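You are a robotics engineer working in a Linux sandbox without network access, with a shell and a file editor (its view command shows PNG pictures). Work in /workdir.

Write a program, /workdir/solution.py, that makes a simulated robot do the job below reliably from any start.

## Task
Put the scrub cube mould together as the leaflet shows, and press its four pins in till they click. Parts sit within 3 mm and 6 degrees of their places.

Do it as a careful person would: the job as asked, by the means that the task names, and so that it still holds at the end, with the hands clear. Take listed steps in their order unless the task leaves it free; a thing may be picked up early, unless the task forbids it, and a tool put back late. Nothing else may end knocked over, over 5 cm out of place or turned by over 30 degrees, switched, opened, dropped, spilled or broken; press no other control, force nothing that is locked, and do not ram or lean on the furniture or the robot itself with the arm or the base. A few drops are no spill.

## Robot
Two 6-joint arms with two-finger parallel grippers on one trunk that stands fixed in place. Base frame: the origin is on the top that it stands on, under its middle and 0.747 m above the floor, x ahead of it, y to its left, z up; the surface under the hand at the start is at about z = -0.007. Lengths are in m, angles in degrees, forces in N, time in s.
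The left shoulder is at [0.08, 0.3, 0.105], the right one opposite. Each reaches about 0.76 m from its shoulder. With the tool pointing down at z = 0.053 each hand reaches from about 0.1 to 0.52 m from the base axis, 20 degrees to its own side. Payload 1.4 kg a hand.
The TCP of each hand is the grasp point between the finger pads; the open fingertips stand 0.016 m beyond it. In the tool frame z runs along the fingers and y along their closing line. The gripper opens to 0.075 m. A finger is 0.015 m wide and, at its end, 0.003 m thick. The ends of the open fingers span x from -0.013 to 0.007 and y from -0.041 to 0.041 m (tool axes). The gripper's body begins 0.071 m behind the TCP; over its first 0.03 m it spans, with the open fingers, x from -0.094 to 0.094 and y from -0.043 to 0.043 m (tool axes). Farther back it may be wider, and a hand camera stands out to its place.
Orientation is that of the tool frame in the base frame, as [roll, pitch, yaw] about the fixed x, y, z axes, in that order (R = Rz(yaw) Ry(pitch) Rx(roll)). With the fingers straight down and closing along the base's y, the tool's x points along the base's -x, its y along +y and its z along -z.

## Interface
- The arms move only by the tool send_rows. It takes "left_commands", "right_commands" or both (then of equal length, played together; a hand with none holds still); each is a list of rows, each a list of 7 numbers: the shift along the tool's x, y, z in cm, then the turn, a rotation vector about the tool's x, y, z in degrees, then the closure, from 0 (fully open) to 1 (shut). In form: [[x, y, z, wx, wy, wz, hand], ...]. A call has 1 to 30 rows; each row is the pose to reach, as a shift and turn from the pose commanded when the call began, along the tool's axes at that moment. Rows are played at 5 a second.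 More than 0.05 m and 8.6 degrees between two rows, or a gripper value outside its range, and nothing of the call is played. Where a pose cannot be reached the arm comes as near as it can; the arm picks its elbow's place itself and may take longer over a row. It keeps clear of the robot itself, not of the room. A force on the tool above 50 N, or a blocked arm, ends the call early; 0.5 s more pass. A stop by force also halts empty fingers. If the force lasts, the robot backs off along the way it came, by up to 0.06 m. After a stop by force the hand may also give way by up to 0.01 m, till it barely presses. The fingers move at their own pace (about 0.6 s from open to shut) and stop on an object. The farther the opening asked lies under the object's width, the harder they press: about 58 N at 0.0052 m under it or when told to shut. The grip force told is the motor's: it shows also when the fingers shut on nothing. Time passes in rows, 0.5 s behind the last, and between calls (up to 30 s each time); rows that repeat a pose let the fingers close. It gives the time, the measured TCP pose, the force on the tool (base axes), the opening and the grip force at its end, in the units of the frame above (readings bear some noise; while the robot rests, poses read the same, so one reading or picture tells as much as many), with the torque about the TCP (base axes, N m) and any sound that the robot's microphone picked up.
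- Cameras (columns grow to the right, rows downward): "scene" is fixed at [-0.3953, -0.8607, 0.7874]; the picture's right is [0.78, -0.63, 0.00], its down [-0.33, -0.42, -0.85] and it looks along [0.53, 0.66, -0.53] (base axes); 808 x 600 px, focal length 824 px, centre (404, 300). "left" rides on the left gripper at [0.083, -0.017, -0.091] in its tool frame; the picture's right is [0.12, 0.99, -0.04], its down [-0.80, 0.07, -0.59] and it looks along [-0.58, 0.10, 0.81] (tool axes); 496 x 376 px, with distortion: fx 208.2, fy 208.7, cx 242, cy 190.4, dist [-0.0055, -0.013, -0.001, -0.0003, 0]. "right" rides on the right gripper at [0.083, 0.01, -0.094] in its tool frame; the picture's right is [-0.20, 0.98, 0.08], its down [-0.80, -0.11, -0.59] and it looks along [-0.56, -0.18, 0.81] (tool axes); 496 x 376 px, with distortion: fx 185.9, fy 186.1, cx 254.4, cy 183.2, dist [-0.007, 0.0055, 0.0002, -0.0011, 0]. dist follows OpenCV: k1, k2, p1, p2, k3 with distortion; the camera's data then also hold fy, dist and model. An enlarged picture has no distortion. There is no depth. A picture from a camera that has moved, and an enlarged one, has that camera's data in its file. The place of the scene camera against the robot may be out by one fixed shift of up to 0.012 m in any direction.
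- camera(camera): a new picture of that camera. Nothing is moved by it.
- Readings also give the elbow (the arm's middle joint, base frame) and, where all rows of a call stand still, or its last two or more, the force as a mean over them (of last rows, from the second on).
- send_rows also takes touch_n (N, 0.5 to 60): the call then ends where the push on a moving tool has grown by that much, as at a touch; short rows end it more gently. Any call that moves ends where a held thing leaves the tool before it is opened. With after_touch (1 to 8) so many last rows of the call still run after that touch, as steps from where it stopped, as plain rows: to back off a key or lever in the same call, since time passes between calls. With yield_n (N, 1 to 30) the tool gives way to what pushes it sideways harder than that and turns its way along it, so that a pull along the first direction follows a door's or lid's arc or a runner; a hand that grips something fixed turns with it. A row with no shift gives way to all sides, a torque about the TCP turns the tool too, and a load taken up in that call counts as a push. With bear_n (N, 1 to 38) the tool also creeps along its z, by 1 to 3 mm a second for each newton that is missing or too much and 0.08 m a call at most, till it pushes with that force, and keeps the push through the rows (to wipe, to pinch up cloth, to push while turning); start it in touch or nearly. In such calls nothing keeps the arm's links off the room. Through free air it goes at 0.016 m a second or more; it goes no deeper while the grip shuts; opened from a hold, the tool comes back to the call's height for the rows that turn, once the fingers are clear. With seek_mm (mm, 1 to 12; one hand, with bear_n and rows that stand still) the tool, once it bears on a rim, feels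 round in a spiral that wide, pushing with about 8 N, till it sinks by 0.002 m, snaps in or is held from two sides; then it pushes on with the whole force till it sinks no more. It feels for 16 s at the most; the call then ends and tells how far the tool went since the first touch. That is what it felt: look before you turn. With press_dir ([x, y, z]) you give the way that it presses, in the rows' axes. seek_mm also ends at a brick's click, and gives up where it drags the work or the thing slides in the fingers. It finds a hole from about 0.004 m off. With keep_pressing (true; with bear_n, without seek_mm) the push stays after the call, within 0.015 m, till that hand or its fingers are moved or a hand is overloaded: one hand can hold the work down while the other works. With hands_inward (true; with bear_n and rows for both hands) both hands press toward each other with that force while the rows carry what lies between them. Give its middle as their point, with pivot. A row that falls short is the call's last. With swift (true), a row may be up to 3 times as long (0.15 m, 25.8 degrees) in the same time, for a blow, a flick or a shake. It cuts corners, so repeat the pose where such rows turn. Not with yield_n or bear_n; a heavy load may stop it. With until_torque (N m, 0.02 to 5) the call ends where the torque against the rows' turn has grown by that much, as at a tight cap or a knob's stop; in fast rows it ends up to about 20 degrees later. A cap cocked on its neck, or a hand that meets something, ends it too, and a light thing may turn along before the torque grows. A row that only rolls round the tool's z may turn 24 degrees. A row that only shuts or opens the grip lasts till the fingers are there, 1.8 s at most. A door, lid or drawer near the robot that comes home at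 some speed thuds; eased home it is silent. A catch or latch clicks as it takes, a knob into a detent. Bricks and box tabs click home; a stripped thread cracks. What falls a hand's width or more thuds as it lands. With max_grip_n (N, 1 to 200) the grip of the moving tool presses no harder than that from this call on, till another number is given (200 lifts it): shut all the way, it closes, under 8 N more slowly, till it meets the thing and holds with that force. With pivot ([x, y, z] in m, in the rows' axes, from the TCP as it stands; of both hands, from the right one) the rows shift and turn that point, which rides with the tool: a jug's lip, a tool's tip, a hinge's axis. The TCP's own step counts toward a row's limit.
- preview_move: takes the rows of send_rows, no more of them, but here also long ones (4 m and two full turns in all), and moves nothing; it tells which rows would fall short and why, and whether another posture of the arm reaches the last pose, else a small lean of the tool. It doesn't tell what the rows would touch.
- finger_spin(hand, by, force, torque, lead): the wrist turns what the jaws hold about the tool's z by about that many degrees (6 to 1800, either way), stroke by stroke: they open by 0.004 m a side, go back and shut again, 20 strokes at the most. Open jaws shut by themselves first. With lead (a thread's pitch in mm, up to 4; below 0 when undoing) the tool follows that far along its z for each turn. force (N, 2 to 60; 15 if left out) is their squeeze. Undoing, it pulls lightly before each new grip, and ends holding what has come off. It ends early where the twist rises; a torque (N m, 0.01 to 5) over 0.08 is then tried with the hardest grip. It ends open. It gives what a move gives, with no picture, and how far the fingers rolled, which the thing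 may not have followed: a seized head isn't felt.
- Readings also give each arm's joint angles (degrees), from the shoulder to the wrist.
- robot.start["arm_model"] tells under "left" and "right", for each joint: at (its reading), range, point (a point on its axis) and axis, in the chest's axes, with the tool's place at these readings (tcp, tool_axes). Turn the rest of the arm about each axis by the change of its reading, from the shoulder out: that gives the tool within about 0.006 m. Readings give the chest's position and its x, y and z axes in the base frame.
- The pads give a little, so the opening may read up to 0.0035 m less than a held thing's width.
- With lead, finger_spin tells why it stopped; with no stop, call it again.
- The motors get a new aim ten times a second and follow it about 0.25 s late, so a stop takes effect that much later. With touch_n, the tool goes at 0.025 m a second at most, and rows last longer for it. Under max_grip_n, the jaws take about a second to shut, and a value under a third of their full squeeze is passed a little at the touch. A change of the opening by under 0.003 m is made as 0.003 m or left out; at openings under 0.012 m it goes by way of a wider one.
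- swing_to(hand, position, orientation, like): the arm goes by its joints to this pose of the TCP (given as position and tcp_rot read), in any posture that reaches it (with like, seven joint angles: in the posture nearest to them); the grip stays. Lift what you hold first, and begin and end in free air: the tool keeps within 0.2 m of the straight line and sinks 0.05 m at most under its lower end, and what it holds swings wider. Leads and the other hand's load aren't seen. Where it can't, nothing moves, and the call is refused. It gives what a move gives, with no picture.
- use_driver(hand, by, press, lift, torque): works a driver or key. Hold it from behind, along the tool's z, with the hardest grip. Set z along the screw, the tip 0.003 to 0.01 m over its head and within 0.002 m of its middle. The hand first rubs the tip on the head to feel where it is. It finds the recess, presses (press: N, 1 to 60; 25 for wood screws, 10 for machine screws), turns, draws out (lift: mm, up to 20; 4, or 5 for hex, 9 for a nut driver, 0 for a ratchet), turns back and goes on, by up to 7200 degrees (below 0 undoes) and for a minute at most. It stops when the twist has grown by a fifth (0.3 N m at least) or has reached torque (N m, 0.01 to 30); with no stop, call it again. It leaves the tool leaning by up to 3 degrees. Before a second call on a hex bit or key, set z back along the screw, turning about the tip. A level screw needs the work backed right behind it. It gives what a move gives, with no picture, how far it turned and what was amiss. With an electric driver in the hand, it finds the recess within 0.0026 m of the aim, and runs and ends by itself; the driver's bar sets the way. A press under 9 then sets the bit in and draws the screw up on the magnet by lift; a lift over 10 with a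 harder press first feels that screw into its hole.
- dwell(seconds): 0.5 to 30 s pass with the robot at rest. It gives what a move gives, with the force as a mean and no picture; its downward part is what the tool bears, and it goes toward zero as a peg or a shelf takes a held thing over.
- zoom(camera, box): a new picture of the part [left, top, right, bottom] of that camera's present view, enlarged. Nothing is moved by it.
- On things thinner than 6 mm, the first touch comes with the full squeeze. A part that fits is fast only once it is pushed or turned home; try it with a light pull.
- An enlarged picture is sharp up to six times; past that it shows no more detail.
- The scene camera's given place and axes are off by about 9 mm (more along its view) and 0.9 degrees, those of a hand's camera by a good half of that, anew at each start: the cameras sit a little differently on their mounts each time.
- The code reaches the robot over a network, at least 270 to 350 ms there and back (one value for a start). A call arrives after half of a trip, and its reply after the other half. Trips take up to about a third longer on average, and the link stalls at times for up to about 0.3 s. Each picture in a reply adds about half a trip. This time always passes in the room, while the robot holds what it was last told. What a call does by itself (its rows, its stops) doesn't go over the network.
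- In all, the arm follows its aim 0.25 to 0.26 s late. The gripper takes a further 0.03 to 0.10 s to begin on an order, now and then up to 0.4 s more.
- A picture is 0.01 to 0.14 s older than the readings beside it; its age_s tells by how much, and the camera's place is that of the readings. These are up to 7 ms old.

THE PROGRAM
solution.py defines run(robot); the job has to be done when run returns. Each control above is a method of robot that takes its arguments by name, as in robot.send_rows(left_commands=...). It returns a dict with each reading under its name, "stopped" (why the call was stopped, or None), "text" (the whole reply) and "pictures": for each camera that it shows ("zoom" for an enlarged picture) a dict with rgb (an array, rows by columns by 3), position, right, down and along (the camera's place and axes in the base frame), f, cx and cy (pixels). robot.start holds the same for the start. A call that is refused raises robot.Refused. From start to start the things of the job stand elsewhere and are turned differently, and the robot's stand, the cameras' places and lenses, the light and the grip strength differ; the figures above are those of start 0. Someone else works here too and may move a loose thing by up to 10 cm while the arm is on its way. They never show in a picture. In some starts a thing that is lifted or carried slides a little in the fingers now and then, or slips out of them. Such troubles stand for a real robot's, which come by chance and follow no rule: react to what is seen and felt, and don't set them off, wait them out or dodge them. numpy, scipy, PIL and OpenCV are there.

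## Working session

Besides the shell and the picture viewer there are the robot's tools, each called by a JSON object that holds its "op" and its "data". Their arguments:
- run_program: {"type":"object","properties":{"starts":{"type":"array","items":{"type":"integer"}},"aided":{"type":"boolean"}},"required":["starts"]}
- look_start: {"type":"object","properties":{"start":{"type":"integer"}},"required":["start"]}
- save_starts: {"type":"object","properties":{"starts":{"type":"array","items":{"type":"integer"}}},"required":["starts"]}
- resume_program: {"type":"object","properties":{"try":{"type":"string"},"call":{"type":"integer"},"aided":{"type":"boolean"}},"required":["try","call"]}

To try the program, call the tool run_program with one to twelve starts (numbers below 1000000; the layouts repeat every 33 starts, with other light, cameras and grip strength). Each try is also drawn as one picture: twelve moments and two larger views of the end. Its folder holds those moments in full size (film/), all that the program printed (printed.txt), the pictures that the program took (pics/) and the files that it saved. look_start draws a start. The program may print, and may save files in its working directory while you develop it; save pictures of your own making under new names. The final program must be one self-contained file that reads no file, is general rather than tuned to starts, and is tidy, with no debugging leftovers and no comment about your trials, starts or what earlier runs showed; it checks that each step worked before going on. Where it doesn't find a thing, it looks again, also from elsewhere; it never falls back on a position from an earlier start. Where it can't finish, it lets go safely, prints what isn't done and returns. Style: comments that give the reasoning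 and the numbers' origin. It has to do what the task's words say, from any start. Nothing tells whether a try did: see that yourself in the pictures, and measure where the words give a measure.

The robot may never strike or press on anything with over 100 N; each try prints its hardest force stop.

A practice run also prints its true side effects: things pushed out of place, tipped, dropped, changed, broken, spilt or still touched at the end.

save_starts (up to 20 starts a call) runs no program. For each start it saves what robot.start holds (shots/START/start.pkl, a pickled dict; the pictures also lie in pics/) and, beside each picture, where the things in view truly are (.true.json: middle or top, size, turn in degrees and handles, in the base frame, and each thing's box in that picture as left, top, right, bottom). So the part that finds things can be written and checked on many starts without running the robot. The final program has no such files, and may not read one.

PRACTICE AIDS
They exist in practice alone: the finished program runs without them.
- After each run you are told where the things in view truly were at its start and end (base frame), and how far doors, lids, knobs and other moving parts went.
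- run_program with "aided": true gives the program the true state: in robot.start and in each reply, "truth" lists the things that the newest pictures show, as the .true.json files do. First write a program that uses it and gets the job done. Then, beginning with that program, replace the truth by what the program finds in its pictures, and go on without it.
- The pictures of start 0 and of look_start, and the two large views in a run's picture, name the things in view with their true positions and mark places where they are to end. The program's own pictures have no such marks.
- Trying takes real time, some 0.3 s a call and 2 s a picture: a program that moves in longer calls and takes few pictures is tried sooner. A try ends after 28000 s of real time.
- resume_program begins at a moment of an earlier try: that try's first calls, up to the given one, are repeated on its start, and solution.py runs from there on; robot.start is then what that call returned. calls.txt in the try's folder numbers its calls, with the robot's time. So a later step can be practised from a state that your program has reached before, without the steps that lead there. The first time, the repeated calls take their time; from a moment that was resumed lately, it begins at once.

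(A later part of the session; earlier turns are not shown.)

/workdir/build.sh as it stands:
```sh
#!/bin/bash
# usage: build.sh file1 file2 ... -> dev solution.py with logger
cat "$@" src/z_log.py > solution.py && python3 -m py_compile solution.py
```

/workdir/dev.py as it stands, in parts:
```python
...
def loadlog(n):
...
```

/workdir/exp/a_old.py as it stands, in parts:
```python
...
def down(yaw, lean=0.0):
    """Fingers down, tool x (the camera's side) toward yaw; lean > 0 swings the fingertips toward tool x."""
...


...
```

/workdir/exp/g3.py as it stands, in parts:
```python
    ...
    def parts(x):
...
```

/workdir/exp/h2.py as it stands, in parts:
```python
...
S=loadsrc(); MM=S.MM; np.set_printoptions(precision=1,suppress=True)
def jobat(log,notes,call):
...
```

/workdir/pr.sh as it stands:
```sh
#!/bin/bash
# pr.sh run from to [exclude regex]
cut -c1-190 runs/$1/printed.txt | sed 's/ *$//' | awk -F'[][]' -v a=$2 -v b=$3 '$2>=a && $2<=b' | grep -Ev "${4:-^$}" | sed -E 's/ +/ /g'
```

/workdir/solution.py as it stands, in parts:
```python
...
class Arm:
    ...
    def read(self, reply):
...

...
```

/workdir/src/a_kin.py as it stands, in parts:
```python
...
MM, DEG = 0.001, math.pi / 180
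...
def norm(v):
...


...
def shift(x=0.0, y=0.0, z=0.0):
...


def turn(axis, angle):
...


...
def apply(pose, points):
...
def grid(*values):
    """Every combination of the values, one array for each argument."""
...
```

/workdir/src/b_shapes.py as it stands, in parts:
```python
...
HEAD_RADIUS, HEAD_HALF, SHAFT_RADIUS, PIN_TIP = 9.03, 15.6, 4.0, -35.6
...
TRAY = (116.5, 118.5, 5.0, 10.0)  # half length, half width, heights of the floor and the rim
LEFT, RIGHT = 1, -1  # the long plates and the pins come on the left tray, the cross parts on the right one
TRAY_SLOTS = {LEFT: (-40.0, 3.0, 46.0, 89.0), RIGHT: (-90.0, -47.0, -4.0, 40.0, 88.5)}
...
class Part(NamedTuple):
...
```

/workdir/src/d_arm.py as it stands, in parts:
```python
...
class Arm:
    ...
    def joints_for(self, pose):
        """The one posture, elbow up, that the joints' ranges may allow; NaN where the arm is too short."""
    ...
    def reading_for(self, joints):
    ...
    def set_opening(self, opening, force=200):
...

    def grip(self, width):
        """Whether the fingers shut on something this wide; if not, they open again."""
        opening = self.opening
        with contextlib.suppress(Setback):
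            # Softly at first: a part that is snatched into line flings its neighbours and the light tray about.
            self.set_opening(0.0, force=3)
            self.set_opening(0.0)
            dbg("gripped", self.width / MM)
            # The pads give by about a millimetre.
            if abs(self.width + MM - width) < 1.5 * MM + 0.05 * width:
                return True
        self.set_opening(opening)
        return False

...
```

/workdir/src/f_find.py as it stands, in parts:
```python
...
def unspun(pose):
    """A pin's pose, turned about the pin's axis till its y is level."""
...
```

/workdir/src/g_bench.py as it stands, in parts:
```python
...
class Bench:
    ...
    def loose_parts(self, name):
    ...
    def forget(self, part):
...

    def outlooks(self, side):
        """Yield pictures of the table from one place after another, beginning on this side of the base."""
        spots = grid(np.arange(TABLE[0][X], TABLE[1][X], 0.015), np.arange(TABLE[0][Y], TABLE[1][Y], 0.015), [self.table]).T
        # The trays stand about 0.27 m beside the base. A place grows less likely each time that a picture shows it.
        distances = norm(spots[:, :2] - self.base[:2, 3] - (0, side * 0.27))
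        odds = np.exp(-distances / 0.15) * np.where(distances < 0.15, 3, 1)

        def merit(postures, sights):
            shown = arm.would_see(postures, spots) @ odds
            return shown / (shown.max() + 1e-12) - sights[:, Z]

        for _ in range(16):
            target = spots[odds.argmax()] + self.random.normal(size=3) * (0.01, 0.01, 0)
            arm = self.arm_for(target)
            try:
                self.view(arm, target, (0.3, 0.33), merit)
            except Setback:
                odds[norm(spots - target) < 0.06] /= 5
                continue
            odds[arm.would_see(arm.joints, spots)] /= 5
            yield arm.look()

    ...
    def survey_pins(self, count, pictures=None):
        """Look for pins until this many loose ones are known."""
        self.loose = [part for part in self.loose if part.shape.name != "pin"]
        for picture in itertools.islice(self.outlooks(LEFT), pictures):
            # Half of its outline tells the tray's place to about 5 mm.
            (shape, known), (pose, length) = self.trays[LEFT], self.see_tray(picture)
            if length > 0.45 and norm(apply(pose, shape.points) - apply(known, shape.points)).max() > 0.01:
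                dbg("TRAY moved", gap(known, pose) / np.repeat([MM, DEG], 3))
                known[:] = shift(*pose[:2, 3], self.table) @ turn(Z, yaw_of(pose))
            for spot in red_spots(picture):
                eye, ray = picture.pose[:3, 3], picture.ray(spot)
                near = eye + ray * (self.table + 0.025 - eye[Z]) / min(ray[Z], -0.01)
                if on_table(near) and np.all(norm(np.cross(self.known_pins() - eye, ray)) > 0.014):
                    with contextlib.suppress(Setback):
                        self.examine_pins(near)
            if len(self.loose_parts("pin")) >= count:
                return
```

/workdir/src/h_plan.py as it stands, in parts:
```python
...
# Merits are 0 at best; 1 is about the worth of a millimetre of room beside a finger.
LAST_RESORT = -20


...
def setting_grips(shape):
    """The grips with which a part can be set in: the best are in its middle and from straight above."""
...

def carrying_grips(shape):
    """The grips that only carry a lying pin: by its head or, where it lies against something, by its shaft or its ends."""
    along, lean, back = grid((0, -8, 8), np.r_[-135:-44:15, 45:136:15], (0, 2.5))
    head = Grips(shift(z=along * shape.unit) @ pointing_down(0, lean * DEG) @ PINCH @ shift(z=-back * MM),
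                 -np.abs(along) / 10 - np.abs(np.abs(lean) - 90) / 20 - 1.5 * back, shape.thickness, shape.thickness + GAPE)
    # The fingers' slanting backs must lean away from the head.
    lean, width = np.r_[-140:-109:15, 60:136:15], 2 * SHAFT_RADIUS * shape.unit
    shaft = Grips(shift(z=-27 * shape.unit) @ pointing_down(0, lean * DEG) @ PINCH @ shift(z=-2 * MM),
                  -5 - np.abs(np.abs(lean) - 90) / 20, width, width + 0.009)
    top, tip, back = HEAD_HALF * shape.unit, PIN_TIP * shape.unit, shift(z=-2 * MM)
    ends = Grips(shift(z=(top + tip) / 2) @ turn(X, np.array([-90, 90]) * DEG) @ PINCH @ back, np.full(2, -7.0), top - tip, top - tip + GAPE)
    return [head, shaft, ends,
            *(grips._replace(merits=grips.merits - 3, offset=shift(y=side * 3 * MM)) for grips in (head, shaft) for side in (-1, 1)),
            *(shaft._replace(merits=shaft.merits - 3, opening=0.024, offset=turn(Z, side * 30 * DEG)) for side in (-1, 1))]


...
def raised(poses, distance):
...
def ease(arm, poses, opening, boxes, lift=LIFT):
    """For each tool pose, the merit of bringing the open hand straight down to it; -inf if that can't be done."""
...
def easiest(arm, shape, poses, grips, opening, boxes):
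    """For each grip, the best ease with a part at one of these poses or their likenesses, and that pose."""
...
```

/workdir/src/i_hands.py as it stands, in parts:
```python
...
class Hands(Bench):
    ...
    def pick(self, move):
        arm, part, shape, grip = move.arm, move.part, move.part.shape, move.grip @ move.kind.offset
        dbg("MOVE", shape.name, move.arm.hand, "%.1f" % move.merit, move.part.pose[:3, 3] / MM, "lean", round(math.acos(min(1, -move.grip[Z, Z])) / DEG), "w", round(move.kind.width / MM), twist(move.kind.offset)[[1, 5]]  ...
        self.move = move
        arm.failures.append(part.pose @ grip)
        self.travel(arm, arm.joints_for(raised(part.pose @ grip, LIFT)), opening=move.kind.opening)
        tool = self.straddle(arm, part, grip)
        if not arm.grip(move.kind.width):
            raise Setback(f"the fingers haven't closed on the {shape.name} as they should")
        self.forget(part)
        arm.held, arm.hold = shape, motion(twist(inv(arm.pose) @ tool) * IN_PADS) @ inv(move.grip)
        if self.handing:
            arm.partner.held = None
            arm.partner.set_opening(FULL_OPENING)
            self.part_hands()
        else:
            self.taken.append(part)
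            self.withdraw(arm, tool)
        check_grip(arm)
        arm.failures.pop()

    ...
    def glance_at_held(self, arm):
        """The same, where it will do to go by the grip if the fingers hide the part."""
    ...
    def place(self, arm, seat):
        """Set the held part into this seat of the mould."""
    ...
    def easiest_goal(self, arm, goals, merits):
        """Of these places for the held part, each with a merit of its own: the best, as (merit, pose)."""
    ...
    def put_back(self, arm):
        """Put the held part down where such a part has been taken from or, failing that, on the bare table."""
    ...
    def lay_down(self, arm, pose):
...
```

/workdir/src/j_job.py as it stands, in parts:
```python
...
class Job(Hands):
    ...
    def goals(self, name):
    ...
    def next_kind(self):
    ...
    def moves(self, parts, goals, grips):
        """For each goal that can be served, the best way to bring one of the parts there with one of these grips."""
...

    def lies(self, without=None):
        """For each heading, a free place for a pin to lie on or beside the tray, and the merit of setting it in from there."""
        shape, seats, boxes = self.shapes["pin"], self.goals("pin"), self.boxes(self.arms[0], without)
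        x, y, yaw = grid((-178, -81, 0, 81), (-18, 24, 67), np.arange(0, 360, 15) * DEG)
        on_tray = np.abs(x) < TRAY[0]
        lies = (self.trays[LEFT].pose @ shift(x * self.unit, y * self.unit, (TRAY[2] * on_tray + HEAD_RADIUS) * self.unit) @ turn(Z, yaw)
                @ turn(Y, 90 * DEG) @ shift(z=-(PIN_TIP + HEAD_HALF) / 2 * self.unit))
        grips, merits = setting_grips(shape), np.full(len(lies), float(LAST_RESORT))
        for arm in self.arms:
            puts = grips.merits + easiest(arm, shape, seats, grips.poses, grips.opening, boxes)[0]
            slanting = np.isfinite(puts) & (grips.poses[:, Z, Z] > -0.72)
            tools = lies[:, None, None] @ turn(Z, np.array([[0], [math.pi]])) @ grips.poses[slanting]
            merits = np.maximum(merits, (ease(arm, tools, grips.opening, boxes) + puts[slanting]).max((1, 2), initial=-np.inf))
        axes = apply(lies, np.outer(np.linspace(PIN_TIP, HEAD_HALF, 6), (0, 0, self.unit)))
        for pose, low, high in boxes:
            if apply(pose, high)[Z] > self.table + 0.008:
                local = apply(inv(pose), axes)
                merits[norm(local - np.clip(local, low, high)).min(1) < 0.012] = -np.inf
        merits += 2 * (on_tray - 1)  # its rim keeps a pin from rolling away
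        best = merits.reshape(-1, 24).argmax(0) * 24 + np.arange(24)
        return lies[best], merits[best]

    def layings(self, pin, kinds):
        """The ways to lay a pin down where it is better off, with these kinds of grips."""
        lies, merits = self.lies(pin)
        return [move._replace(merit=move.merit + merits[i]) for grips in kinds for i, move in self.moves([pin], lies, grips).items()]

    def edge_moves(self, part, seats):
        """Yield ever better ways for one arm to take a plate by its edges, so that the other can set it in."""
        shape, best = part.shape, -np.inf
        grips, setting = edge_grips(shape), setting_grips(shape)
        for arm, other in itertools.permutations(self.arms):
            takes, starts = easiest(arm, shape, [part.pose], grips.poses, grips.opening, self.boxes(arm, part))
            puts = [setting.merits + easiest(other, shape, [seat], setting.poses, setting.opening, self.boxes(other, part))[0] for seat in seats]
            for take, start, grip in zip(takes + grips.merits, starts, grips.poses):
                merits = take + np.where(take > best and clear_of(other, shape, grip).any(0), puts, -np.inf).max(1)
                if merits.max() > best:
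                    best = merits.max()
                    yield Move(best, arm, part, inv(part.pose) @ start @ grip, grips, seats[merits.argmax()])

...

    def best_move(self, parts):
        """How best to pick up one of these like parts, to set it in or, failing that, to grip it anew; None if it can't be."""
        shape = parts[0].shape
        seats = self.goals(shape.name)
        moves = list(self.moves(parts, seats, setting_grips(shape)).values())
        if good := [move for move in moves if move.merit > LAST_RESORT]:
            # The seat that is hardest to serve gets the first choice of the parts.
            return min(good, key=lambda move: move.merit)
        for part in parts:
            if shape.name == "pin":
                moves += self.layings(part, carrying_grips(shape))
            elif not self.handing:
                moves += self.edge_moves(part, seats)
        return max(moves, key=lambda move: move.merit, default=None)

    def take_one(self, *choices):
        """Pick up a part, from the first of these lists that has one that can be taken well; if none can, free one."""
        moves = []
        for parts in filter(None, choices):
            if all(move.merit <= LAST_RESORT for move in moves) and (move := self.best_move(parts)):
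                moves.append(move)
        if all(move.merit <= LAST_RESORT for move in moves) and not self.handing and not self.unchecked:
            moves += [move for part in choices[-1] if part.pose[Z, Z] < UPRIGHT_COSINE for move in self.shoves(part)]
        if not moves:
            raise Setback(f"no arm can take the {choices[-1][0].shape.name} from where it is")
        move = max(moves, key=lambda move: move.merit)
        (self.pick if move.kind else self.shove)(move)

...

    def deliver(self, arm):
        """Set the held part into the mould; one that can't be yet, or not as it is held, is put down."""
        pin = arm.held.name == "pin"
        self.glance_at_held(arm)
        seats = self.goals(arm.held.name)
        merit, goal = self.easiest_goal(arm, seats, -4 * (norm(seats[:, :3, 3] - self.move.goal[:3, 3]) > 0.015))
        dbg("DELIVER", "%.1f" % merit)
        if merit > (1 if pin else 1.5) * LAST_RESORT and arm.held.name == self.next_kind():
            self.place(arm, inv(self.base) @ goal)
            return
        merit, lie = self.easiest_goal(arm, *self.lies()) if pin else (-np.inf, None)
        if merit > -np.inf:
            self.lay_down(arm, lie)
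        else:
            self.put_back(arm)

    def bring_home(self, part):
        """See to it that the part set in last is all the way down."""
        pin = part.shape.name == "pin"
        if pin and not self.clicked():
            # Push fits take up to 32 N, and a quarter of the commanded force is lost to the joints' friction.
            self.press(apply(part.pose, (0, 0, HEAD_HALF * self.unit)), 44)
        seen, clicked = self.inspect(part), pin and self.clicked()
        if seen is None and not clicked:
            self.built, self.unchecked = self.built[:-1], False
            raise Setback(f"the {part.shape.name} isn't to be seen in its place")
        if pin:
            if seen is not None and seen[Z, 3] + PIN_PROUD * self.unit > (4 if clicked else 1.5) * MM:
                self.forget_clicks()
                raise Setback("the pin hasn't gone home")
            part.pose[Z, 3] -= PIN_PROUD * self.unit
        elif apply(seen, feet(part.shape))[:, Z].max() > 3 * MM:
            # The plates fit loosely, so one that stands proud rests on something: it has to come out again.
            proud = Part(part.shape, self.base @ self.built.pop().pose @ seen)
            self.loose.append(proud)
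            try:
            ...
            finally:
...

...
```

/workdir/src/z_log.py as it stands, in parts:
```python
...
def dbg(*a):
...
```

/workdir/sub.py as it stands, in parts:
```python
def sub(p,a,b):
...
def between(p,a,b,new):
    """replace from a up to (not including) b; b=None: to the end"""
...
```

View /workdir/v/show.png

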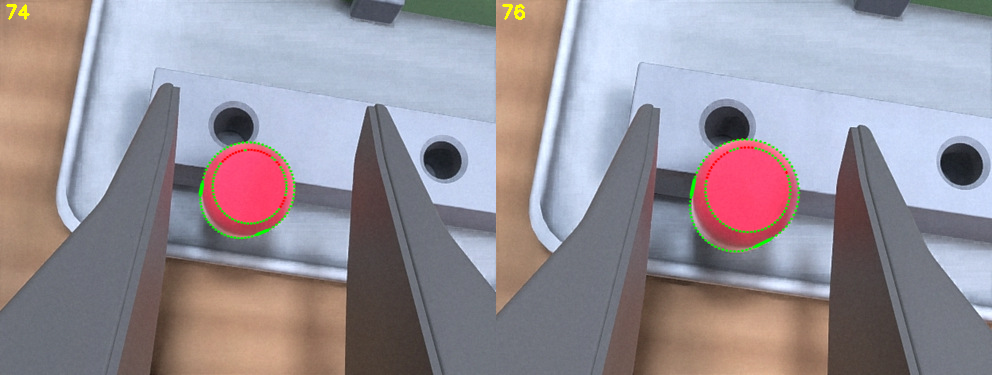

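```bash
cd /workdir && cat sub.py && cp -r src src_030 && cat > ed1.py <<'EOF'
from sub import *
sub('d','''    def grip(self, width):
        """Whether the fingers shut on something this wide; if not, they open again."""
        opening = self.opening
        with contextlib.suppress(Setback):
            # Softly at first: a part that is snatched into line flings its neighbours and the light tray about.
            self.set_opening(0.0, force=3)
            self.set_opening(0.0)
''','''    def grip(self, width, softly):
        """Whether the fingers shut on something this wide; if not, they open again."""
        opening = self.opening
        with contextlib.suppress(Setback):
            if softly:
                self.set_opening(0.0, force=3)
            self.set_opening(0.0)
''')
sub('i','''        if not arm.grip(move.kind.width):
''','''        # A plate that is snatched into line flings the light tray about; a pin that stands free must be caught before it topples.
        if not arm.grip(move.kind.width, softly=shape.name != "pin"):
''')
between('j','    def lies(self, without=None):','    def edge_moves(','''    def lies(self, without=None):
        """For each tray and heading, a free place for a pin to lie on or beside it, and the merit of setting it in from there."""
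        shape, seats, boxes = self.shapes["pin"], self.goals("pin"), self.boxes(self.arms[0], without)
        lies = []
        for side, tray in self.trays.items():
            # Between the plates' holders, or on the table beyond the tray's outer end.
            x, y, yaw = grid((-178 * side, -81, 0, 81), np.add(TRAY_SLOTS[side][-4:-1], 22), np.arange(0, 360, 15) * DEG)
            on_tray = np.abs(x) < TRAY[0]
            lies.append(tray.pose @ shift(*self.unit * np.array([x, y, TRAY[2] * on_tray + HEAD_RADIUS])) @ turn(Z, yaw))
        lies = lies @ turn(Y, 90 * DEG) @ shift(z=-(PIN_TIP + HEAD_HALF) / 2 * self.unit)
        grips, merits = slanting_grips(shape), np.full(lies.shape[:2], 3.0 * LAST_RESORT)
        for arm in self.arms:
            puts = grips.merits + easiest(arm, shape, seats, grips.poses, grips.opening, self.boxes(arm, without))[0]
            tools = lies[:, :, None, None] @ turn(Z, np.array([[0], [math.pi]])) @ grips.poses[np.isfinite(puts)]
            takes = ease(arm, tools, grips.opening, self.boxes(arm, without))
            merits = np.maximum(merits, (takes + puts[np.isfinite(puts)]).max((2, 3), initial=-np.inf))
        axes = apply(lies, np.outer(np.linspace(PIN_TIP, HEAD_HALF, 6), (0, 0, self.unit)))
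        for pose, low, high in boxes:
            if apply(pose, high)[Z] > self.table + 0.008:
                local = apply(inv(pose), axes)
                merits[norm(local - np.clip(local, low, high)).min(-1) < 0.012] = -np.inf
        merits += 2 * (on_tray - 1)  # its rim keeps a pin from rolling away
        best = merits.reshape(len(lies), -1, 24).argmax(1) * 24 + np.arange(24)
        return np.concatenate([row[k] for row, k in zip(lies, best)]), np.take_along_axis(merits, best, 1).ravel()

    def layings(self, pin, kinds):
        """The ways to lay a pin down where it is better off, with these kinds of grips."""
        lies, merits = self.lies(pin)
        lies, merits = (values[merits > merits.max() + LAST_RESORT] for values in (lies, merits))
        return [move._replace(merit=move.merit + merits[i] + DETOUR) for grips in kinds for i, move in self.moves([pin], lies, grips).items()]

''')
sub('h','''LAST_RESORT = -20
''','''DETOUR, CRAMPED, LAST_RESORT = -2, -10, -20
''')
sub('h','''def carrying_grips(shape):''','''def slanting_grips(shape):
    """The setting grips that can take a lying pin: with less than 50 degrees of lean, the gripper's body would meet the table."""
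    grips = setting_grips(shape)
    slanting = grips.poses[:, Z, Z] > -math.cos(49 * DEG)
    return grips._replace(poses=grips.poses[slanting], merits=grips.merits[slanting])


def carrying_grips(shape):''')
EOF
python3 ed1.py; grep -h "MOVE pin" runs/02[3-9]_*/printed.txt runs/030*/printed.txt | awk '{for(i=1;i<=NF;i++) if($i=="lean") print $(i+1)}' | sort -n | uniq -c; grep -h "MOVE pin" runs/02[3-9]_*/printed.txt | grep -E "lean (46|50) " | cut -c1-170 | sed -E 's/ +/ /g' | head
```

```text
def sub(p,a,b):
    import glob
    p=glob.glob('src/%s_*.py'%p)[0] if len(p)==1 else p
    s=open(p).read(); assert s.count(a)==1,(p,a,s.count(a)); open(p,'w').write(s.replace(a,b))
def between(p,a,b,new):
    """replace from a up to (not including) b; b=None: to the end"""
    import glob
    p=glob.glob('src/%s_*.py'%p)[0] if len(p)==1 else p
    s=open(p).read(); assert s.count(a)==1,(p,a,s.count(a)); i=s.index(a); j=len(s) if b is None else s.index(b,i); open(p,'w').write(s[:i]+new+s[j:])
     20 0
     10 10
     13 20
      4 30
      2 46
      5 50
      5 54
     51 58
      1 60
     26 62
      4 66
      5 75
     99 90
      6 105
      2 110
      2 120
```

```bash
cd /workdir && cat > ed2.py <<'EOF'
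from sub import *
between('j','    def best_move(self, parts):','    def take_one(','''    def best_move(self, parts):
        """How best to pick up one of these like parts, to set it in or, failing that, to grip it anew; None if it can't be."""
        shape, pin = parts[0].shape, parts[0].shape.name == "pin"
        seats = self.goals(shape.name)
        moves = list(self.moves(parts, seats, setting_grips(shape)).values())

        def at_a_slant(seat):
            grips = slanting_grips(shape)
            return max(np.sort(easiest(arm, shape, [seat], grips.poses, grips.opening, self.boxes(arm))[0])[-5] for arm in self.arms)

        if good := [move for move in moves if move.merit > (CRAMPED if pin else LAST_RESORT)]:
            # The seat that is hardest to serve gets the first choice of the parts. Most pins will have to come at a slant.
            return min(good, key=lambda move: move.merit + (at_a_slant(move.goal) if pin else 0))
        for part in parts:
            if pin:
                moves += self.layings(part, carrying_grips(shape))
            elif not self.handing:
                moves += self.edge_moves(part, seats)
        return max(moves, key=lambda move: move.merit, default=None)

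''')
between('j','    def deliver(self, arm):','    def bring_home(','''    def deliver(self, arm):
        """Set the held part into the mould; one that can't be yet, or not as it is held, is put down."""
        pin, due = arm.held.name == "pin", arm.held.name == self.next_kind()
        self.glance_at_held(arm)
        seats = self.goals(arm.held.name)
        merit, goal = self.easiest_goal(arm, seats, -4 * (norm(seats[:, :3, 3] - self.move.goal[:3, 3]) > 0.015))
        detour, lie = self.easiest_goal(arm, *self.lies()) if pin and not (due and merit > CRAMPED) else (-np.inf, None)
        dbg("DELIVER", "%.1f %.1f" % (merit, detour))
        if due and merit > max(detour + DETOUR, 1.5 * LAST_RESORT):
            self.place(arm, inv(self.base) @ goal)
        elif detour > -np.inf:
            self.lay_down(arm, lie)
        else:
            self.put_back(arm)

''')
sub('g','''    def outlooks(self, side):
        """Yield pictures of the table from one place after another, beginning on this side of the base."""''','''    def outlooks(self, side, hints=()):
        """Yield pictures of the table from one place after another, beginning on this side of the base and at these points."""''')
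sub('g','''        odds = np.exp(-distances / 0.15) * np.where(distances < 0.15, 3, 1)
''','''        odds = np.exp(-distances / 0.15) * np.where(distances < 0.15, 3, 1) + sum(3 * np.exp(-norm(spots - hint) / 0.05) for hint in hints)
''')
sub('g','''        self.loose = [part for part in self.loose if part.shape.name != "pin"]
        for picture in itertools.islice(self.outlooks(LEFT), pictures):''','''        last_seen = [part.pose[:3, 3] for part in self.loose_parts("pin")]
        self.loose = [part for part in self.loose if part.shape.name != "pin"]
        for picture in itertools.islice(self.outlooks(LEFT, last_seen), pictures):''')
EOF
python3 ed2.py; cat exp/fake.py; (time python3 exp/fake.py 24) 2>&1 | grep -vE "steer|refit|straddle|held|mould|push|gripped" | tail -40 | cut -c1-170
```

```text
"""kinematic dry run: no pictures; perception is bypassed"""
import sys,time; sys.path.insert(0,'exp')
from p1 import *
from scipy.spatial.transform import Rotation as R
class Fake:
    class Refused(Exception): pass
    def __init__(s,start):
        s.start=start; s.state=dict(start); s.calls=0; s.rows=0; s.obj=0
        s.cmd={h:S.frame(R.from_euler('xyz',start[h+'_tcp_rot'],degrees=True).as_matrix(),start[h+'_position']) for h in('left','right')}
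    def reply(s):
        s.calls+=1
        for h,c in s.cmd.items(): s.state[h+'_position']=c[:3,3]; s.state[h+'_tcp_rot']=R.from_matrix(c[:3,:3]).as_euler('xyz',degrees=True)
        return dict(s.state,stopped=None,text='',heard='snap')
    def swing_to(s,**k): return s.reply()
    def send_rows(s,**k):
        for h in s.cmd:
            if h+'_commands' in k:
                prev=np.eye(4); assert 1<=len(k[h+'_commands'])<=30
                for row in np.array(k[h+'_commands']):
                    m=S.motion(np.r_[row[:3]/100,row[3:6]*DEG]); t=S.twist(S.inv(prev)@m); prev=m; s.rows+=1
                    assert S.norm(t[:3])<.05 and S.norm(t[3:])<8.6*DEG and 0<=row[6]<=1,(t,row)
                    a=s.arms[h]; assert a.slack(a.joints_for(s.cmd[h]@m))>0,('limit',a.joints_for(s.cmd[h]@m)/DEG)
                s.cmd[h]=s.cmd[h]@m; s.state[h+'_gripper_width']=max((1-row[6])*.075,s.obj)
        return s.reply()
def dry(n,pins,plates=True):
    job,g=world(n,S.Job); rb=Fake(job.arms[0].robot.start); rb.arms={a.hand:a for a in job.arms}
    for a in job.arms: a.robot=rb; a.look=lambda *x:None
    job.refit=lambda arm,part,reach:part.pose.copy(); job.see_held=lambda arm,p=None:arm.hold; job.see_mould=lambda *a:None; job.known={*S.PLATES,'pin'}
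    pick=job.pick
    def pk(move): rb.obj=move.kind.width; pick(move)
    job.pick=pk
    def add(name):
        job.fetch(name); job.deliver([a for a in job.arms if a.held][0])
    job.loose+=[S.Part(job.shapes['pin'],p) for p in pins(job,g)]
    for name in S.PLATES:
        while job.open_seats(name):
            if plates: add(name)
            else: job.built.append(S.Part(job.shapes[name],job.open_seats(name)[0]))
    for it in range(12):
        if not job.loose: break
        k=len(job.built); add('pin')
        if len(job.built)>k: rb.obj=0; job.inspect=lambda p:S.shift(z=-.01); job.forget_clicks(); job.bring_home(job.built[-1])
    assert not job.loose,'loops'
    print(n,'calls',rb.calls,'rows',rb.rows)
def somepins(job,g,flip=0):
    import json
    out=[]; n=job.n; rng=np.random.default_rng(n+100*flip)
    for t in g('locking pin'):
        hs=np.arange(0,360,3.); tilt=t['tilt']*DEG; L=25.6*job.unit; r=9.03*job.unit
        P=S.shift(*t['centre'])@S.turn(2,hs*DEG)@S.turn(1,tilt)
        dev=np.abs((hs-t['yaw'])%180-90); cost=np.minimum((dev/(3+2*abs(t['tilt']-90)))**2,9) if rng.uniform()<.6 else np.zeros(len(hs))
        P=P@S.shift(z=9.85*job.unit); pts=S.apply(S.inv(job.trays[1].pose)@P,job.shapes['pin'].points[::10])
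        for lo,hi in job.trays[1].shape.hulls: cost+=np.maximum(np.minimum(pts-lo,hi-pts).min(-1).max(-1)/S.MM-.7,0)**2
        w=S.apply(P,job.shapes['pin'].points[::10]); cost+=np.maximum((.104-w[...,0].min(1))*1000,0)**2*(abs(t['centre'][1]-.3)<.11)
        if abs(t['tilt']-90)>5 and t['tilt']>50:
            low=S.apply(S.inv(job.trays[1].pose)@P,np.outer(np.linspace(-33,-16,8) if t['tilt']>90 else np.linspace(-15,15,8),(0,0,job.unit)))
            cost+=np.abs(np.maximum(abs(low[...,0])/job.unit-115,abs(low[...,1])/job.unit-117)).min(1)**2/4
        out.append(P[np.argmin(cost+rng.uniform(0,.01,len(hs)))])
    return out
if __name__=='__main__':
    S.dbg=lambda *a: print(*a) if a[0] in('MOVE','LAY') else None
    np.set_printoptions(precision=1)
    for n in map(int,sys.argv[1:]):
        t0=time.time(); dry(n,somepins); print('%.0fs'%(time.time()-t0))
MOVE pin left -11.9 [185.6 500.3  44.2] lean 46 w 19 [0. 0.] [-443.7   38.3   -9.3] [ 0.8  0.  -0.6]
LAY [358.8 659.1   8.4] [-1.   0.3  0. ]
MOVE side wall left -0.0 [346. 471.   4.] lean 0 w 10 [0. 0.] [  0.  -65.9 -10.4] [ 0.  0. -1.]
MOVE side wall left -0.0 [391. 471.   4.] lean 0 w 10 [0. 0.] [  0.   65.9 -10.4] [ 0.  0. -1.]
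MOVE long divider left -0.0 [256. 472.   4.] lean 0 w 4 [0. 0.] [  0.  -20.9 -10.4] [ 0.  0. -1.]
MOVE long divider left -0.0 [301. 471.   4.] lean 0 w 4 [0. 0.] [  0.   20.9 -10.4] [ 0.  0. -1.]
MOVE end wall left -1.0 [321. -85.   4.] lean 20 w 10 [0. 0.] [-86.9   0.    0. ] [-0.3  0.  -0.9]
MOVE end wall left -1.7 [371. -88.   4.] lean 30 w 10 [0. 0.] [86.9  0.   0. ] [-0.5  0.  -0.9]
MOVE cross divider left -1.0 [185. -79.   4.] lean 20 w 4 [0. 0.] [-41.9   0.    0. ] [-0.3  0.  -0.9]
MOVE cross divider left -1.0 [210. -95.   4.] lean 20 w 4 [0. 0.] [0. 0. 0.] [-0.3  0.  -0.9]
MOVE cross divider left -1.0 [275. -83.   4.] lean 20 w 4 [0. 0.] [41.9  0.   0. ] [-0.3  0.  -0.9]
MOVE pin left -0.3 [206.  393.   45.3] lean 0 w 19 [0. 0.] [-86.9 -92.1  37.1] [ 0.  0. -1.]
MOVE pin left -5.1 [358.8 659.1   8.4] lean 58 w 19 [0. 0.] [-86.9  92.1  37.1] [ 0.5 -0.  -0.8]
MOVE pin left -7.0 [136.6 502.6   8. ] lean 90 w 19 [0. 0.] [-345.3   42.8   -4.1] [-0. -0. -1.]
LAY [359.8 560.6  13.6] [-0.9  0.5  0. ]
MOVE pin left -5.4 [359.8 560.6  13.6] lean 62 w 19 [0. 0.] [86.9 92.1 37.1] [ 0.5 -0.  -0.9]
MOVE pin left -11.6 [231.3 496.9  14. ] lean 90 w 8 [0. 0.] [-342.7   41.8   -4.1] [ 0.  0. -1.]
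LAY [358.8 558.1  13.6] [-1.   0.3  0. ]
MOVE pin left -4.6 [358.8 558.1  13.6] lean 58 w 19 [0. 0.] [ 86.9 -92.1  37.1] [ 0.5 -0.  -0.8]
24 calls 231 rows 1636
29s

real	0m29.738s
user	0m32.396s
sys	0m0.263s
```

```bash
cd /workdir && cat > ed3.py <<'EOF'
from sub import *
sub('j','''if move.merit > (CRAMPED if pin else LAST_RESORT)]:''','''if move.merit > good_enough(shape, move.grip)]:''')
sub('j','''        detour, lie = self.easiest_goal(arm, *self.lies()) if pin and not (due and merit > CRAMPED) else (-np.inf, None)
''','''        detour, lie = -np.inf, None
        if pin and not (due and merit > good_enough(arm.held, inv(arm.hold))):
            detour, lie = self.easiest_goal(arm, *self.lies())
''')
sub('h','''DETOUR, CRAMPED, LAST_RESORT = -2, -10, -20
''','''DETOUR, LAST_RESORT = -2, -20
''')
between('h','def slanting_grips(shape):','def carrying_grips(','''def slanting(grip):
    """Whether a setting grip can take a lying pin: with less lean, the gripper's body would meet the table."""
    return grip[..., Z, Z] > -math.cos(49 * DEG)


def slanting_grips(shape):
    grips = setting_grips(shape)
    return grips._replace(poses=grips.poses[slanting(grips.poses)], merits=grips.merits[slanting(grips.poses)])


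def good_enough(shape, grip):
    """The merit above which no better grip is sought. A pin that is taken lying is easily laid elsewhere for one."""
    return LAST_RESORT / 2 if shape.name == "pin" and slanting(grip) else LAST_RESORT


''')
EOF
python3 ed3.py; cat > exp/h5.py <<'EOF'
"""best move for the loose pins at a call"""
import sys,time; sys.path.insert(0,'.'); sys.path.insert(0,'exp')
from h2 import *
for arg in sys.argv[1:]:
    run,call=arg.split(':'); log,notes=loadlog('runs/'+run); job=jobat(log,notes,int(call))
    t0=time.time()
    for it in range(8):
        if not job.loose_parts('pin'): break
        m=job.best_move(job.loose_parts('pin'))
        if m is None: print('none'); break
        print(arg,m.arm.hand,'%.1f'%m.merit,m.part.pose[:3,3]/MM,'->',m.goal[:3,3]/MM,m.goal[:3,2],'lean %.0f'%np.degrees(np.arccos(-m.grip[2,2])),'%.0fs'%(time.time()-t0))
        job.forget(m.part)
        if m.goal[2,2]>.9: job.built.append(S.Part(m.part.shape,S.inv(job.base)@m.goal@S.shift(z=-.01)))
        else: job.loose.append(S.Part(m.part.shape,S.unspun(m.goal)))
        m.arm.reading=m.arm.reading_for(m.arm.joints_for(S.raised(m.goal@m.grip,.05))); m.arm.partner.reading=m.arm.partner.reading_for(S.PARKED)
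EOF
python3 exp/h5.py 030_start24:426 030_start90:480 030_start96:480; ./pr.sh 030_start96 380 620 "steer|held|mould|push|refit|straddle|gripped|plate" | head -50
```

```text
030_start24:426 left -6.9 [351.6 668.6   7.1] -> [372.3 303.8  55.3] [0. 0. 1.] lean 58 1s
030_start24:426 left -6.8 [115.2 486.5  10.3] -> [350.3 563.6  14.2] [-1.   0.3  0. ] lean 90 24s
030_start24:426 left -4.8 [350.3 563.6  14.2] -> [371.9 129.   55.3] [0. 0. 1.] lean 58 24s
030_start24:426 left -16.7 [222.9 478.4  15. ] -> [242.7   6.5  14.2] [-1.   0.3  0. ] lean 90 35s
030_start24:426 right -5.0 [242.7   6.5  14.2] -> [186.6 129.4  55.5] [0. 0. 1.] lean 58 35s
none
none
[383] at [ 0.64 0.59 1.82 0.6 0.21 -1.39] [ 0.5 -0.5 6.2]
[388] rises cross divider [-0.3 -0.31] 0.84
[388] MOVE cross divider left -1.6 [274.46 -49.75 -4.56] lean 20 w 4 [0. 0.] [-0. 0. 0.] [-0.34 -0. -0.94]
[399] DELIVER -0.0
[409] at [ 1.36 0.02 0.17 1.35 -0.5 -0.5 ] [-1.4 0.2 4.6]
[414] rises cross divider [0.31 0.36] 0.90
[414] MOVE cross divider left -1.6 [301.89 -50.26 -4.85] lean 20 w 4 [0. 0.] [40.02 0. 0. ] [-0.34 0. -0.94]
[423] DELIVER -0.8
[433] at [ 1.01 0.34 0.71 1. -0.33 0.35] [-0.6 -0.9 6.7]
[438] rises cross divider [-0.11 -0.1 ] 0.91
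[445] pin [197.08 629.79 -2.43] [ 1. -0.05 -0.02] [0.93 0.65] [1.21 0.65] miss 1.7
[449] pin [176.16 403.11 33.39] [ 0.01 -0.02 1. ] [0.8 0.53] [ 0.02 -0.02] miss 0.2
[454] pin [117.71 489.35 -0.46] [ 0.56 0.83 -0.02] [0.91 0.69] [1.13 0.74] miss 0.0
[462] pin [115.18 534.06 1.54] [-0.94 -0.29 -0.2 ] [0.65 0.9 ] [0.65 1.03] miss 0.3
[462] MOVE pin left -3.5 [176.16 403.11 33.39] lean 10 w 18 [0. 0.] [-83.02 -88. 35.44] [ 0.2 0. -0.98]
[473] slid [-1.75 -0.32 1.03 -0.1 0.38 -0.06] 0.79
[473] DELIVER -2.7
[492] at [2.51 0.38 0.63] [ 2.1 2.6 10.5]
[514] rises pin [-8.54] 0.90
[514] MOVE pin left -15.6 [197.08 629.79 -2.43] lean 62 w 18 [0. 0.] [-83.02 88. 35.44] [ 0.49 -0. -0.87]
[525] DELIVER -3.0
[540] at [1.7 0.05 0.8 ] [-5.5 1.3 9.3]
[563] rises pin [-9.29] 0.95
[563] MOVE pin left -5.7 [115.18 534.06 1.54] lean 90 w 18 [0. 0.] [-173.66 4.67 -2.13] [ 0.2 -0. -0.98]
[575] DELIVER -inf
[575] LAY [256.38 405.06 4.35] [ 0.99 -0.17 0. ]
[580] laid [-0.88 -0.04 -1.73] [-0.1 0.6 3.9]
[583] MOVE pin left -5.4 [256.38 405.06 4.35] lean 62 w 18 [0. 0.] [83.02 88. 35.44] [ 0.47 -0. -0.88]
[596] DELIVER -0.2
[606] slid [-1.23 -0.25 3.73 0.02 1.45 0.01] 0.93
[615] at [ 2.32 -0.57 -1.43] [-3.4 -0.5 4.7]
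```

```bash
cd /workdir && ./pr.sh 030_start90 400 700 "steer|held|mould|push|refit|straddle|gripped|plate" | grep MOVE | head -5; python3 exp/h5.py 030_start96:514; ./build.sh src/[a-y]_*.py; python3 -c "import ast;ast.parse(open('solution.py').read())"
```

```text
[441] MOVE pin left -5.9 [118.56 504.77 10.8 ] lean 62 w 19 [0. 0.] [ 87.32 -92.55 37.27] [ 0.46 -0. -0.89]
[612] MOVE pin left -6.9 [126.82 457.29 7.2 ] lean 90 w 19 [0. 0.] [-344.75 68.74 -3.28] [ 0.04 0. -1. ]
[630] MOVE pin left -5.0 [350.89 561.87 14.33] lean 58 w 19 [0. 0.] [-87.32 92.55 37.27] [ 0.53 -0. -0.85]
030_start96:514 left -8.9 [115.2 534.1   1.5] -> [364.2 154.1  42.1] [0. 0. 1.] lean 66 0s
030_start96:514 left -9.3 [117.7 489.4  -0.5] -> [281.2  31.3   4.3] [0.9 0.4 0. ] lean 90 28s
030_start96:514 left -5.9 [281.2  31.3   4.3] -> [349.8 319.6  41.7] [0. 0. 1.] lean 58 29s
030_start96:514 left -12.0 [197.1 629.8  -2.4] -> [348.2  38.5   4.3] [-1.   0.2  0. ] lean 90 39s
030_start96:514 right -7.5 [348.2  38.5   4.3] -> [188.8 138.9  44.3] [0. 0. 1.] lean 58 40s
```

{"op": "run_program", "data": {"starts": [24,90,96,47,59,40], "aided": true}}

```text
start 24: the program ran to its end; ended at 1183 s after 605 calls; force stops 0; side effects: none; picture: runs/031_start24/film.png
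truly, at the start (base frame, m): side wall middle [0.346, 0.471, 0.028], turned -90.0 degrees; side wall middle [0.391, 0.471, 0.028], turned 89.0 degrees; long divider middle [0.256, 0.472, 0.028], turned -90.0 degrees; long divider middle [0.301, 0.471, 0.028], turned -90.0 degrees; end wall middle [0.321, -0.085, 0.023], turned 87.0 degrees; end wall middle [0.371, -0.088, 0.023], turned 87.0 degrees; cross divider middle [0.185, -0.079, 0.023], turned 87.0 degrees; cross divider middle [0.21, -0.095, 0.023], turned 81.0 degrees; cross divider middle [0.275, -0.083, 0.023], turned 87.0 degrees; locking pin middle [0.234, 0.487, 0.014], turned -5.0 degrees; locking pin middle [0.187, 0.5, 0.034], turned -102.0 degrees; locking pin middle [0.131, 0.494, 0.008], turned -33.0 degrees; locking pin middle [0.206, 0.393, 0.035], turned -90.0 degrees; mould side tray middle [0.298, 0.471, 0.014], turned -90.0 degrees; ribbon reel middle [0.552, -0.201, 0.013], turned -42.0 degrees; twine spool middle [0.647, -0.285, 0.044], turned -90.0 degrees
truly, at the end (base frame, m): side wall middle [0.219, 0.217, 0.031], turned 90.0 degrees; side wall middle [0.351, 0.217, 0.031], turned -90.0 degrees; long divider middle [0.264, 0.217, 0.031], turned 90.0 degrees; long divider middle [0.306, 0.217, 0.031], turned 90.0 degrees; end wall middle [0.286, 0.303, 0.037], turned 180.0 degrees; end wall middle [0.285, 0.13, 0.037], turned 180.0 degrees; cross divider middle [0.286, 0.259, 0.037], turned 180.0 degrees; cross divider middle [0.286, 0.216, 0.037], turned 180.0 degrees; cross divider middle [0.285, 0.175, 0.037], turned 180.0 degrees; locking pin middle [0.193, 0.13, 0.035], turned -53.0 degrees; locking pin middle [0.378, 0.303, 0.035], turned -98.0 degrees; locking pin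 middle [0.377, 0.129, 0.035], turned 161.0 degrees; locking pin middle [0.193, 0.304, 0.035], turned -135.0 degrees; mould side tray middle [0.298, 0.471, 0.014], turned -90.0 degrees; mould base middle [0.285, 0.217, 0.008], turned -90.0 degrees

start 90: the program ran to its end; ended at 1232 s after 641 calls; force stops 0; side effects: none; picture: runs/031_start90/film.png
truly, at the start (base frame, m): side wall middle [0.346, 0.471, 0.028], turned -90.0 degrees; side wall middle [0.391, 0.471, 0.028], turned 89.0 degrees; long divider middle [0.256, 0.472, 0.028], turned -90.0 degrees; long divider middle [0.301, 0.471, 0.028], turned -90.0 degrees; end wall middle [0.321, -0.085, 0.023], turned 87.0 degrees; end wall middle [0.371, -0.088, 0.023], turned 87.0 degrees; cross divider middle [0.185, -0.079, 0.023], turned 87.0 degrees; cross divider middle [0.21, -0.095, 0.023], turned 81.0 degrees; cross divider middle [0.275, -0.083, 0.023], turned 87.0 degrees; locking pin middle [0.229, 0.487, 0.014], turned 175.0 degrees; locking pin middle [0.187, 0.5, 0.034], turned -102.0 degrees; locking pin middle [0.143, 0.479, 0.008], turned -36.0 degrees; locking pin middle [0.206, 0.393, 0.035], turned -90.0 degrees; mould side tray middle [0.298, 0.471, 0.014], turned -90.0 degrees; ribbon reel middle [0.552, -0.201, 0.013], turned -42.0 degrees; twine spool middle [0.647, -0.285, 0.044], turned -90.0 degrees
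truly, at the end (base frame, m): side wall middle [0.351, 0.216, 0.031], turned 90.0 degrees; side wall middle [0.219, 0.216, 0.031], turned -90.0 degrees; long divider middle [0.264, 0.216, 0.031], turned 90.0 degrees; long divider middle [0.306, 0.216, 0.031], turned 90.0 degrees; end wall middle [0.285, 0.304, 0.037], turned 180.0 degrees; end wall middle [0.284, 0.129, 0.037], turned 180.0 degrees; cross divider middle [0.285, 0.259, 0.037], turned 180.0 degrees; cross divider middle [0.285, 0.217, 0.037], turned 180.0 degrees; cross divider middle [0.286, 0.174, 0.037], turned 180.0 degrees; locking pin middle [0.378, 0.303, 0.035], turned 58.0 degrees; locking pin middle [0.193, 0.13, 0.035], turned -120.0 degrees; locking pin middle [0.377, 0.129, 0.035], turned 35.0 degrees; locking pin middle [0.193, 0.304, 0.035], turned -139.0 degrees; mould side tray middle [0.306, 0.473, 0.014], turned -90.0 degrees; mould base middle [0.285, 0.217, 0.008], turned -90.0 degrees

start 96: the program ran to its end; ended at 1379 s after 656 calls; force stops 1, the hardest at 50 N; side effects: none; picture: runs/031_start96/film.png
truly, at the start (base frame, m): side wall middle [0.301, 0.483, 0.018], turned -84.0 degrees; side wall middle [0.343, 0.487, 0.018], turned 96.0 degrees; long divider middle [0.215, 0.474, 0.018], turned -84.0 degrees; long divider middle [0.258, 0.479, 0.018], turned -84.0 degrees; end wall middle [0.346, -0.053, 0.013], turned 97.0 degrees; end wall middle [0.394, -0.047, 0.013], turned 97.0 degrees; cross divider middle [0.218, -0.068, 0.013], turned 97.0 degrees; cross divider middle [0.276, -0.059, 0.013], turned 93.0 degrees; cross divider middle [0.303, -0.058, 0.013], turned 97.0 degrees; locking pin middle [0.143, 0.538, 0.024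], turned -48.0 degrees; locking pin middle [0.187, 0.62, -0.001], turned 87.0 degrees; locking pin middle [0.113, 0.472, -0.001], turned 147.0 degrees; locking pin middle [0.175, 0.395, 0.024], turned -84.0 degrees; mould side tray middle [0.255, 0.478, 0.005], turned -84.0 degrees; ribbon reel middle [0.615, -0.162, 0.004], turned -58.0 degrees; mould end tray middle [0.307, -0.057, 0.0], turned -83.0 degrees
truly, at the end (base frame, m): side wall middle [0.332, 0.23, 0.021], turned 96.0 degrees; side wall middle [0.207, 0.218, 0.021], turned -84.0 degrees; long divider middle [0.289, 0.226, 0.021], turned 96.0 degrees; long divider middle [0.25, 0.222, 0.021], turned 96.0 degrees; end wall middle [0.261, 0.306, 0.026], turned -174.0 degrees; end wall middle [0.278, 0.141, 0.026], turned -175.0 degrees; cross divider middle [0.265, 0.263, 0.026], turned -175.0 degrees; cross divider middle [0.27, 0.224, 0.026], turned -174.0 degrees; cross divider middle [0.274, 0.184, 0.026], turned -174.0 degrees; locking pin middle [0.348, 0.315, 0.025], turned -77.0 degrees; locking pin middle [0.365, 0.15, 0.025], turned 85.0 degrees; locking pin middle [0.19, 0.133, 0.025], turned -174.0 degrees; locking pin middle [0.174, 0.297, 0.025], turned -5.0 degrees; mould side tray middle [0.256, 0.478, 0.005], turned -84.0 degrees; mould base middle [0.269, 0.224, -0.001], turned -84.0 degrees

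start 47: the program ran to its end; ended at 1312 s after 729 calls; force stops 0; side effects: none; picture: runs/031_start47/film.png
truly, at the start (base frame, m): side wall middle [0.341, 0.465, 0.028], turned -87.0 degrees; side wall middle [0.386, 0.468, 0.028], turned 93.0 degrees; long divider middle [0.252, 0.461, 0.028], turned -87.0 degrees; long divider middle [0.296, 0.463, 0.028], turned -87.0 degrees; end wall middle [0.336, -0.094, 0.023], turned 83.0 degrees; end wall middle [0.386, -0.1, 0.023], turned 83.0 degrees; cross divider middle [0.201, -0.078, 0.023], turned 83.0 degrees; cross divider middle [0.259, -0.074, 0.023], turned 86.0 degrees; cross divider middle [0.29, -0.089, 0.023], turned 83.0 degrees; locking pin middle [0.215, 0.563, 0.013], turned -93.0 degrees; locking pin middle [0.16, 0.516, 0.013], turned 49.0 degrees; locking pin middle [0.205, 0.38, 0.035], turned -87.0 degrees; mould side tray middle [0.293, 0.463, 0.014], turned -87.0 degrees; mould end tray middle [0.294, -0.089, 0.008], turned -97.0 degrees; twine spool middle [0.684, -0.273, 0.041], turned -87.0 degrees; ribbon reel middle [0.678, -0.168, 0.012], turned -134.0 degrees
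truly, at the end (base frame, m): side wall middle [0.359, 0.21, 0.031], turned 94.0 degrees; side wall middle [0.227, 0.2, 0.031], turned -86.0 degrees; long divider middle [0.272, 0.203, 0.031], turned 94.0 degrees; long divider middle [0.314, 0.207, 0.031], turned 94.0 degrees; end wall middle [0.287, 0.292, 0.036], turned -176.0 degrees; end wall middle [0.3, 0.118, 0.036], turned 4.0 degrees; cross divider middle [0.296, 0.163, 0.036], turned -176.0 degrees; cross divider middle [0.29, 0.247, 0.036], turned -176.0 degrees; cross divider middle [0.293, 0.205, 0.036], turned -176.0 degrees; locking pin middle [0.391, 0.125, 0.035], turned -112.0 degrees; locking pin middle [0.207, 0.112, 0.035], turned 13.0 degrees; locking pin middle [0.379, 0.298, 0.035], turned 23.0 degrees; locking pin middle [0.195, 0.285, 0.035], turned -14.0 degrees; mould side tray middle [0.293, 0.462, 0.014], turned -87.0 degrees; mould base middle [0.293, 0.205, 0.008], turned -86.0 degrees

start 59: the program ran to its end; ended at 1010 s after 555 calls; force stops 0; side effects: none; picture: runs/031_start59/film.png
truly, at the start (base frame, m): side wall middle [0.355, 0.446, 0.029], turned -90.0 degrees; side wall middle [0.4, 0.446, 0.029], turned 90.0 degrees; long divider middle [0.265, 0.446, 0.029], turned -90.0 degrees; long divider middle [0.31, 0.446, 0.029], turned -90.0 degrees; end wall middle [0.344, -0.105, 0.024], turned 84.0 degrees; end wall middle [0.393, -0.11, 0.024], turned 84.0 degrees; cross divider middle [0.208, -0.09, 0.024], turned 84.0 degrees; cross divider middle [0.271, -0.078, 0.024], turned 85.0 degrees; cross divider middle [0.298, -0.1, 0.024], turned 84.0 degrees; locking pin middle [0.214, 0.525, 0.036], turned 30.0 degrees; locking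 pin middle [0.232, 0.481, 0.035], turned -116.0 degrees; locking pin middle [0.214, 0.368, 0.036], turned -90.0 degrees; ribbon reel middle [0.578, -0.235, 0.013], turned -143.0 degrees; mould side tray middle [0.306, 0.446, 0.015], turned -90.0 degrees; mould end tray middle [0.302, -0.1, 0.01], turned -96.0 degrees; twine spool middle [0.658, -0.309, 0.044], turned -90.0 degrees
truly, at the end (base frame, m): side wall middle [0.229, 0.191, 0.032], turned 90.0 degrees; side wall middle [0.361, 0.191, 0.032], turned -90.0 degrees; long divider middle [0.316, 0.191, 0.032], turned 90.0 degrees; long divider middle [0.274, 0.191, 0.032], turned 90.0 degrees; end wall middle [0.294, 0.278, 0.037], turned -180.0 degrees; end wall middle [0.295, 0.104, 0.037], turned 0.0 degrees; cross divider middle [0.295, 0.191, 0.037], turned -180.0 degrees; cross divider middle [0.295, 0.149, 0.037], turned -180.0 degrees; cross divider middle [0.295, 0.233, 0.037], turned -180.0 degrees; locking pin middle [0.202, 0.278, 0.036], turned 25.0 degrees; locking pin middle [0.386, 0.278, 0.036], turned -94.0 degrees; locking pin middle [0.202, 0.104, 0.036], turned -99.0 degrees; locking pin middle [0.386, 0.104, 0.036], turned -101.0 degrees; mould side tray middle [0.306, 0.446, 0.015], turned -90.0 degrees; mould base middle [0.294, 0.191, 0.009], turned -90.0 degrees

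start 40: the program ran to its end; ended at 1234 s after 638 calls; force stops 0; side effects: none; picture: runs/031_start40/film.png
truly, at the start (base frame, m): side wall middle [0.331, 0.428, 0.025], turned -91.0 degrees; side wall middle [0.372, 0.427, 0.025], turned 89.0 degrees; long divider middle [0.249, 0.429, 0.025], turned -91.0 degrees; long divider middle [0.29, 0.429, 0.025], turned -91.0 degrees; end wall middle [0.328, -0.142, 0.02], turned 81.0 degrees; end wall middle [0.373, -0.15, 0.02], turned 81.0 degrees; cross divider middle [0.205, -0.122, 0.02], turned 81.0 degrees; cross divider middle [0.257, -0.127, 0.02], turned 79.0 degrees; cross divider middle [0.286, -0.136, 0.02], turned 81.0 degrees; locking pin middle [0.197, 0.541, 0.017], turned 45.0 degrees; locking pin middle [0.248, 0.558, 0.006], turned 96.0 degrees; locking pin middle [0.203, 0.406, 0.031], turned 159.0 degrees; locking pin middle [0.202, 0.359, 0.031], turned -91.0 degrees; mould end tray middle [0.29, -0.136, 0.007], turned -99.0 degrees; mould side tray middle [0.287, 0.429, 0.012], turned -91.0 degrees; twine spool middle [0.624, -0.333, 0.039], turned -91.0 degrees
truly, at the end (base frame, m): side wall middle [0.331, 0.173, 0.027], turned -91.0 degrees; side wall middle [0.21, 0.175, 0.027], turned -91.0 degrees; long divider middle [0.251, 0.175, 0.027], turned 89.0 degrees; long divider middle [0.289, 0.174, 0.027], turned 89.0 degrees; end wall middle [0.272, 0.253, 0.032], turned 179.0 degrees; end wall middle [0.269, 0.095, 0.032], turned -1.0 degrees; cross divider middle [0.27, 0.136, 0.032], turned 179.0 degrees; cross divider middle [0.27, 0.174, 0.032], turned 178.0 degrees; cross divider middle [0.271, 0.213, 0.032], turned 179.0 degrees; locking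 pin middle [0.185, 0.096, 0.031], turned 3.0 degrees; locking pin middle [0.352, 0.093, 0.031], turned -128.0 degrees; locking pin middle [0.188, 0.255, 0.031], turned 72.0 degrees; locking pin middle [0.356, 0.251, 0.031], turned -61.0 degrees; mould side tray middle [0.287, 0.429, 0.012], turned -91.0 degrees; mould base middle [0.27, 0.174, 0.006], turned -91.0 degrees
```

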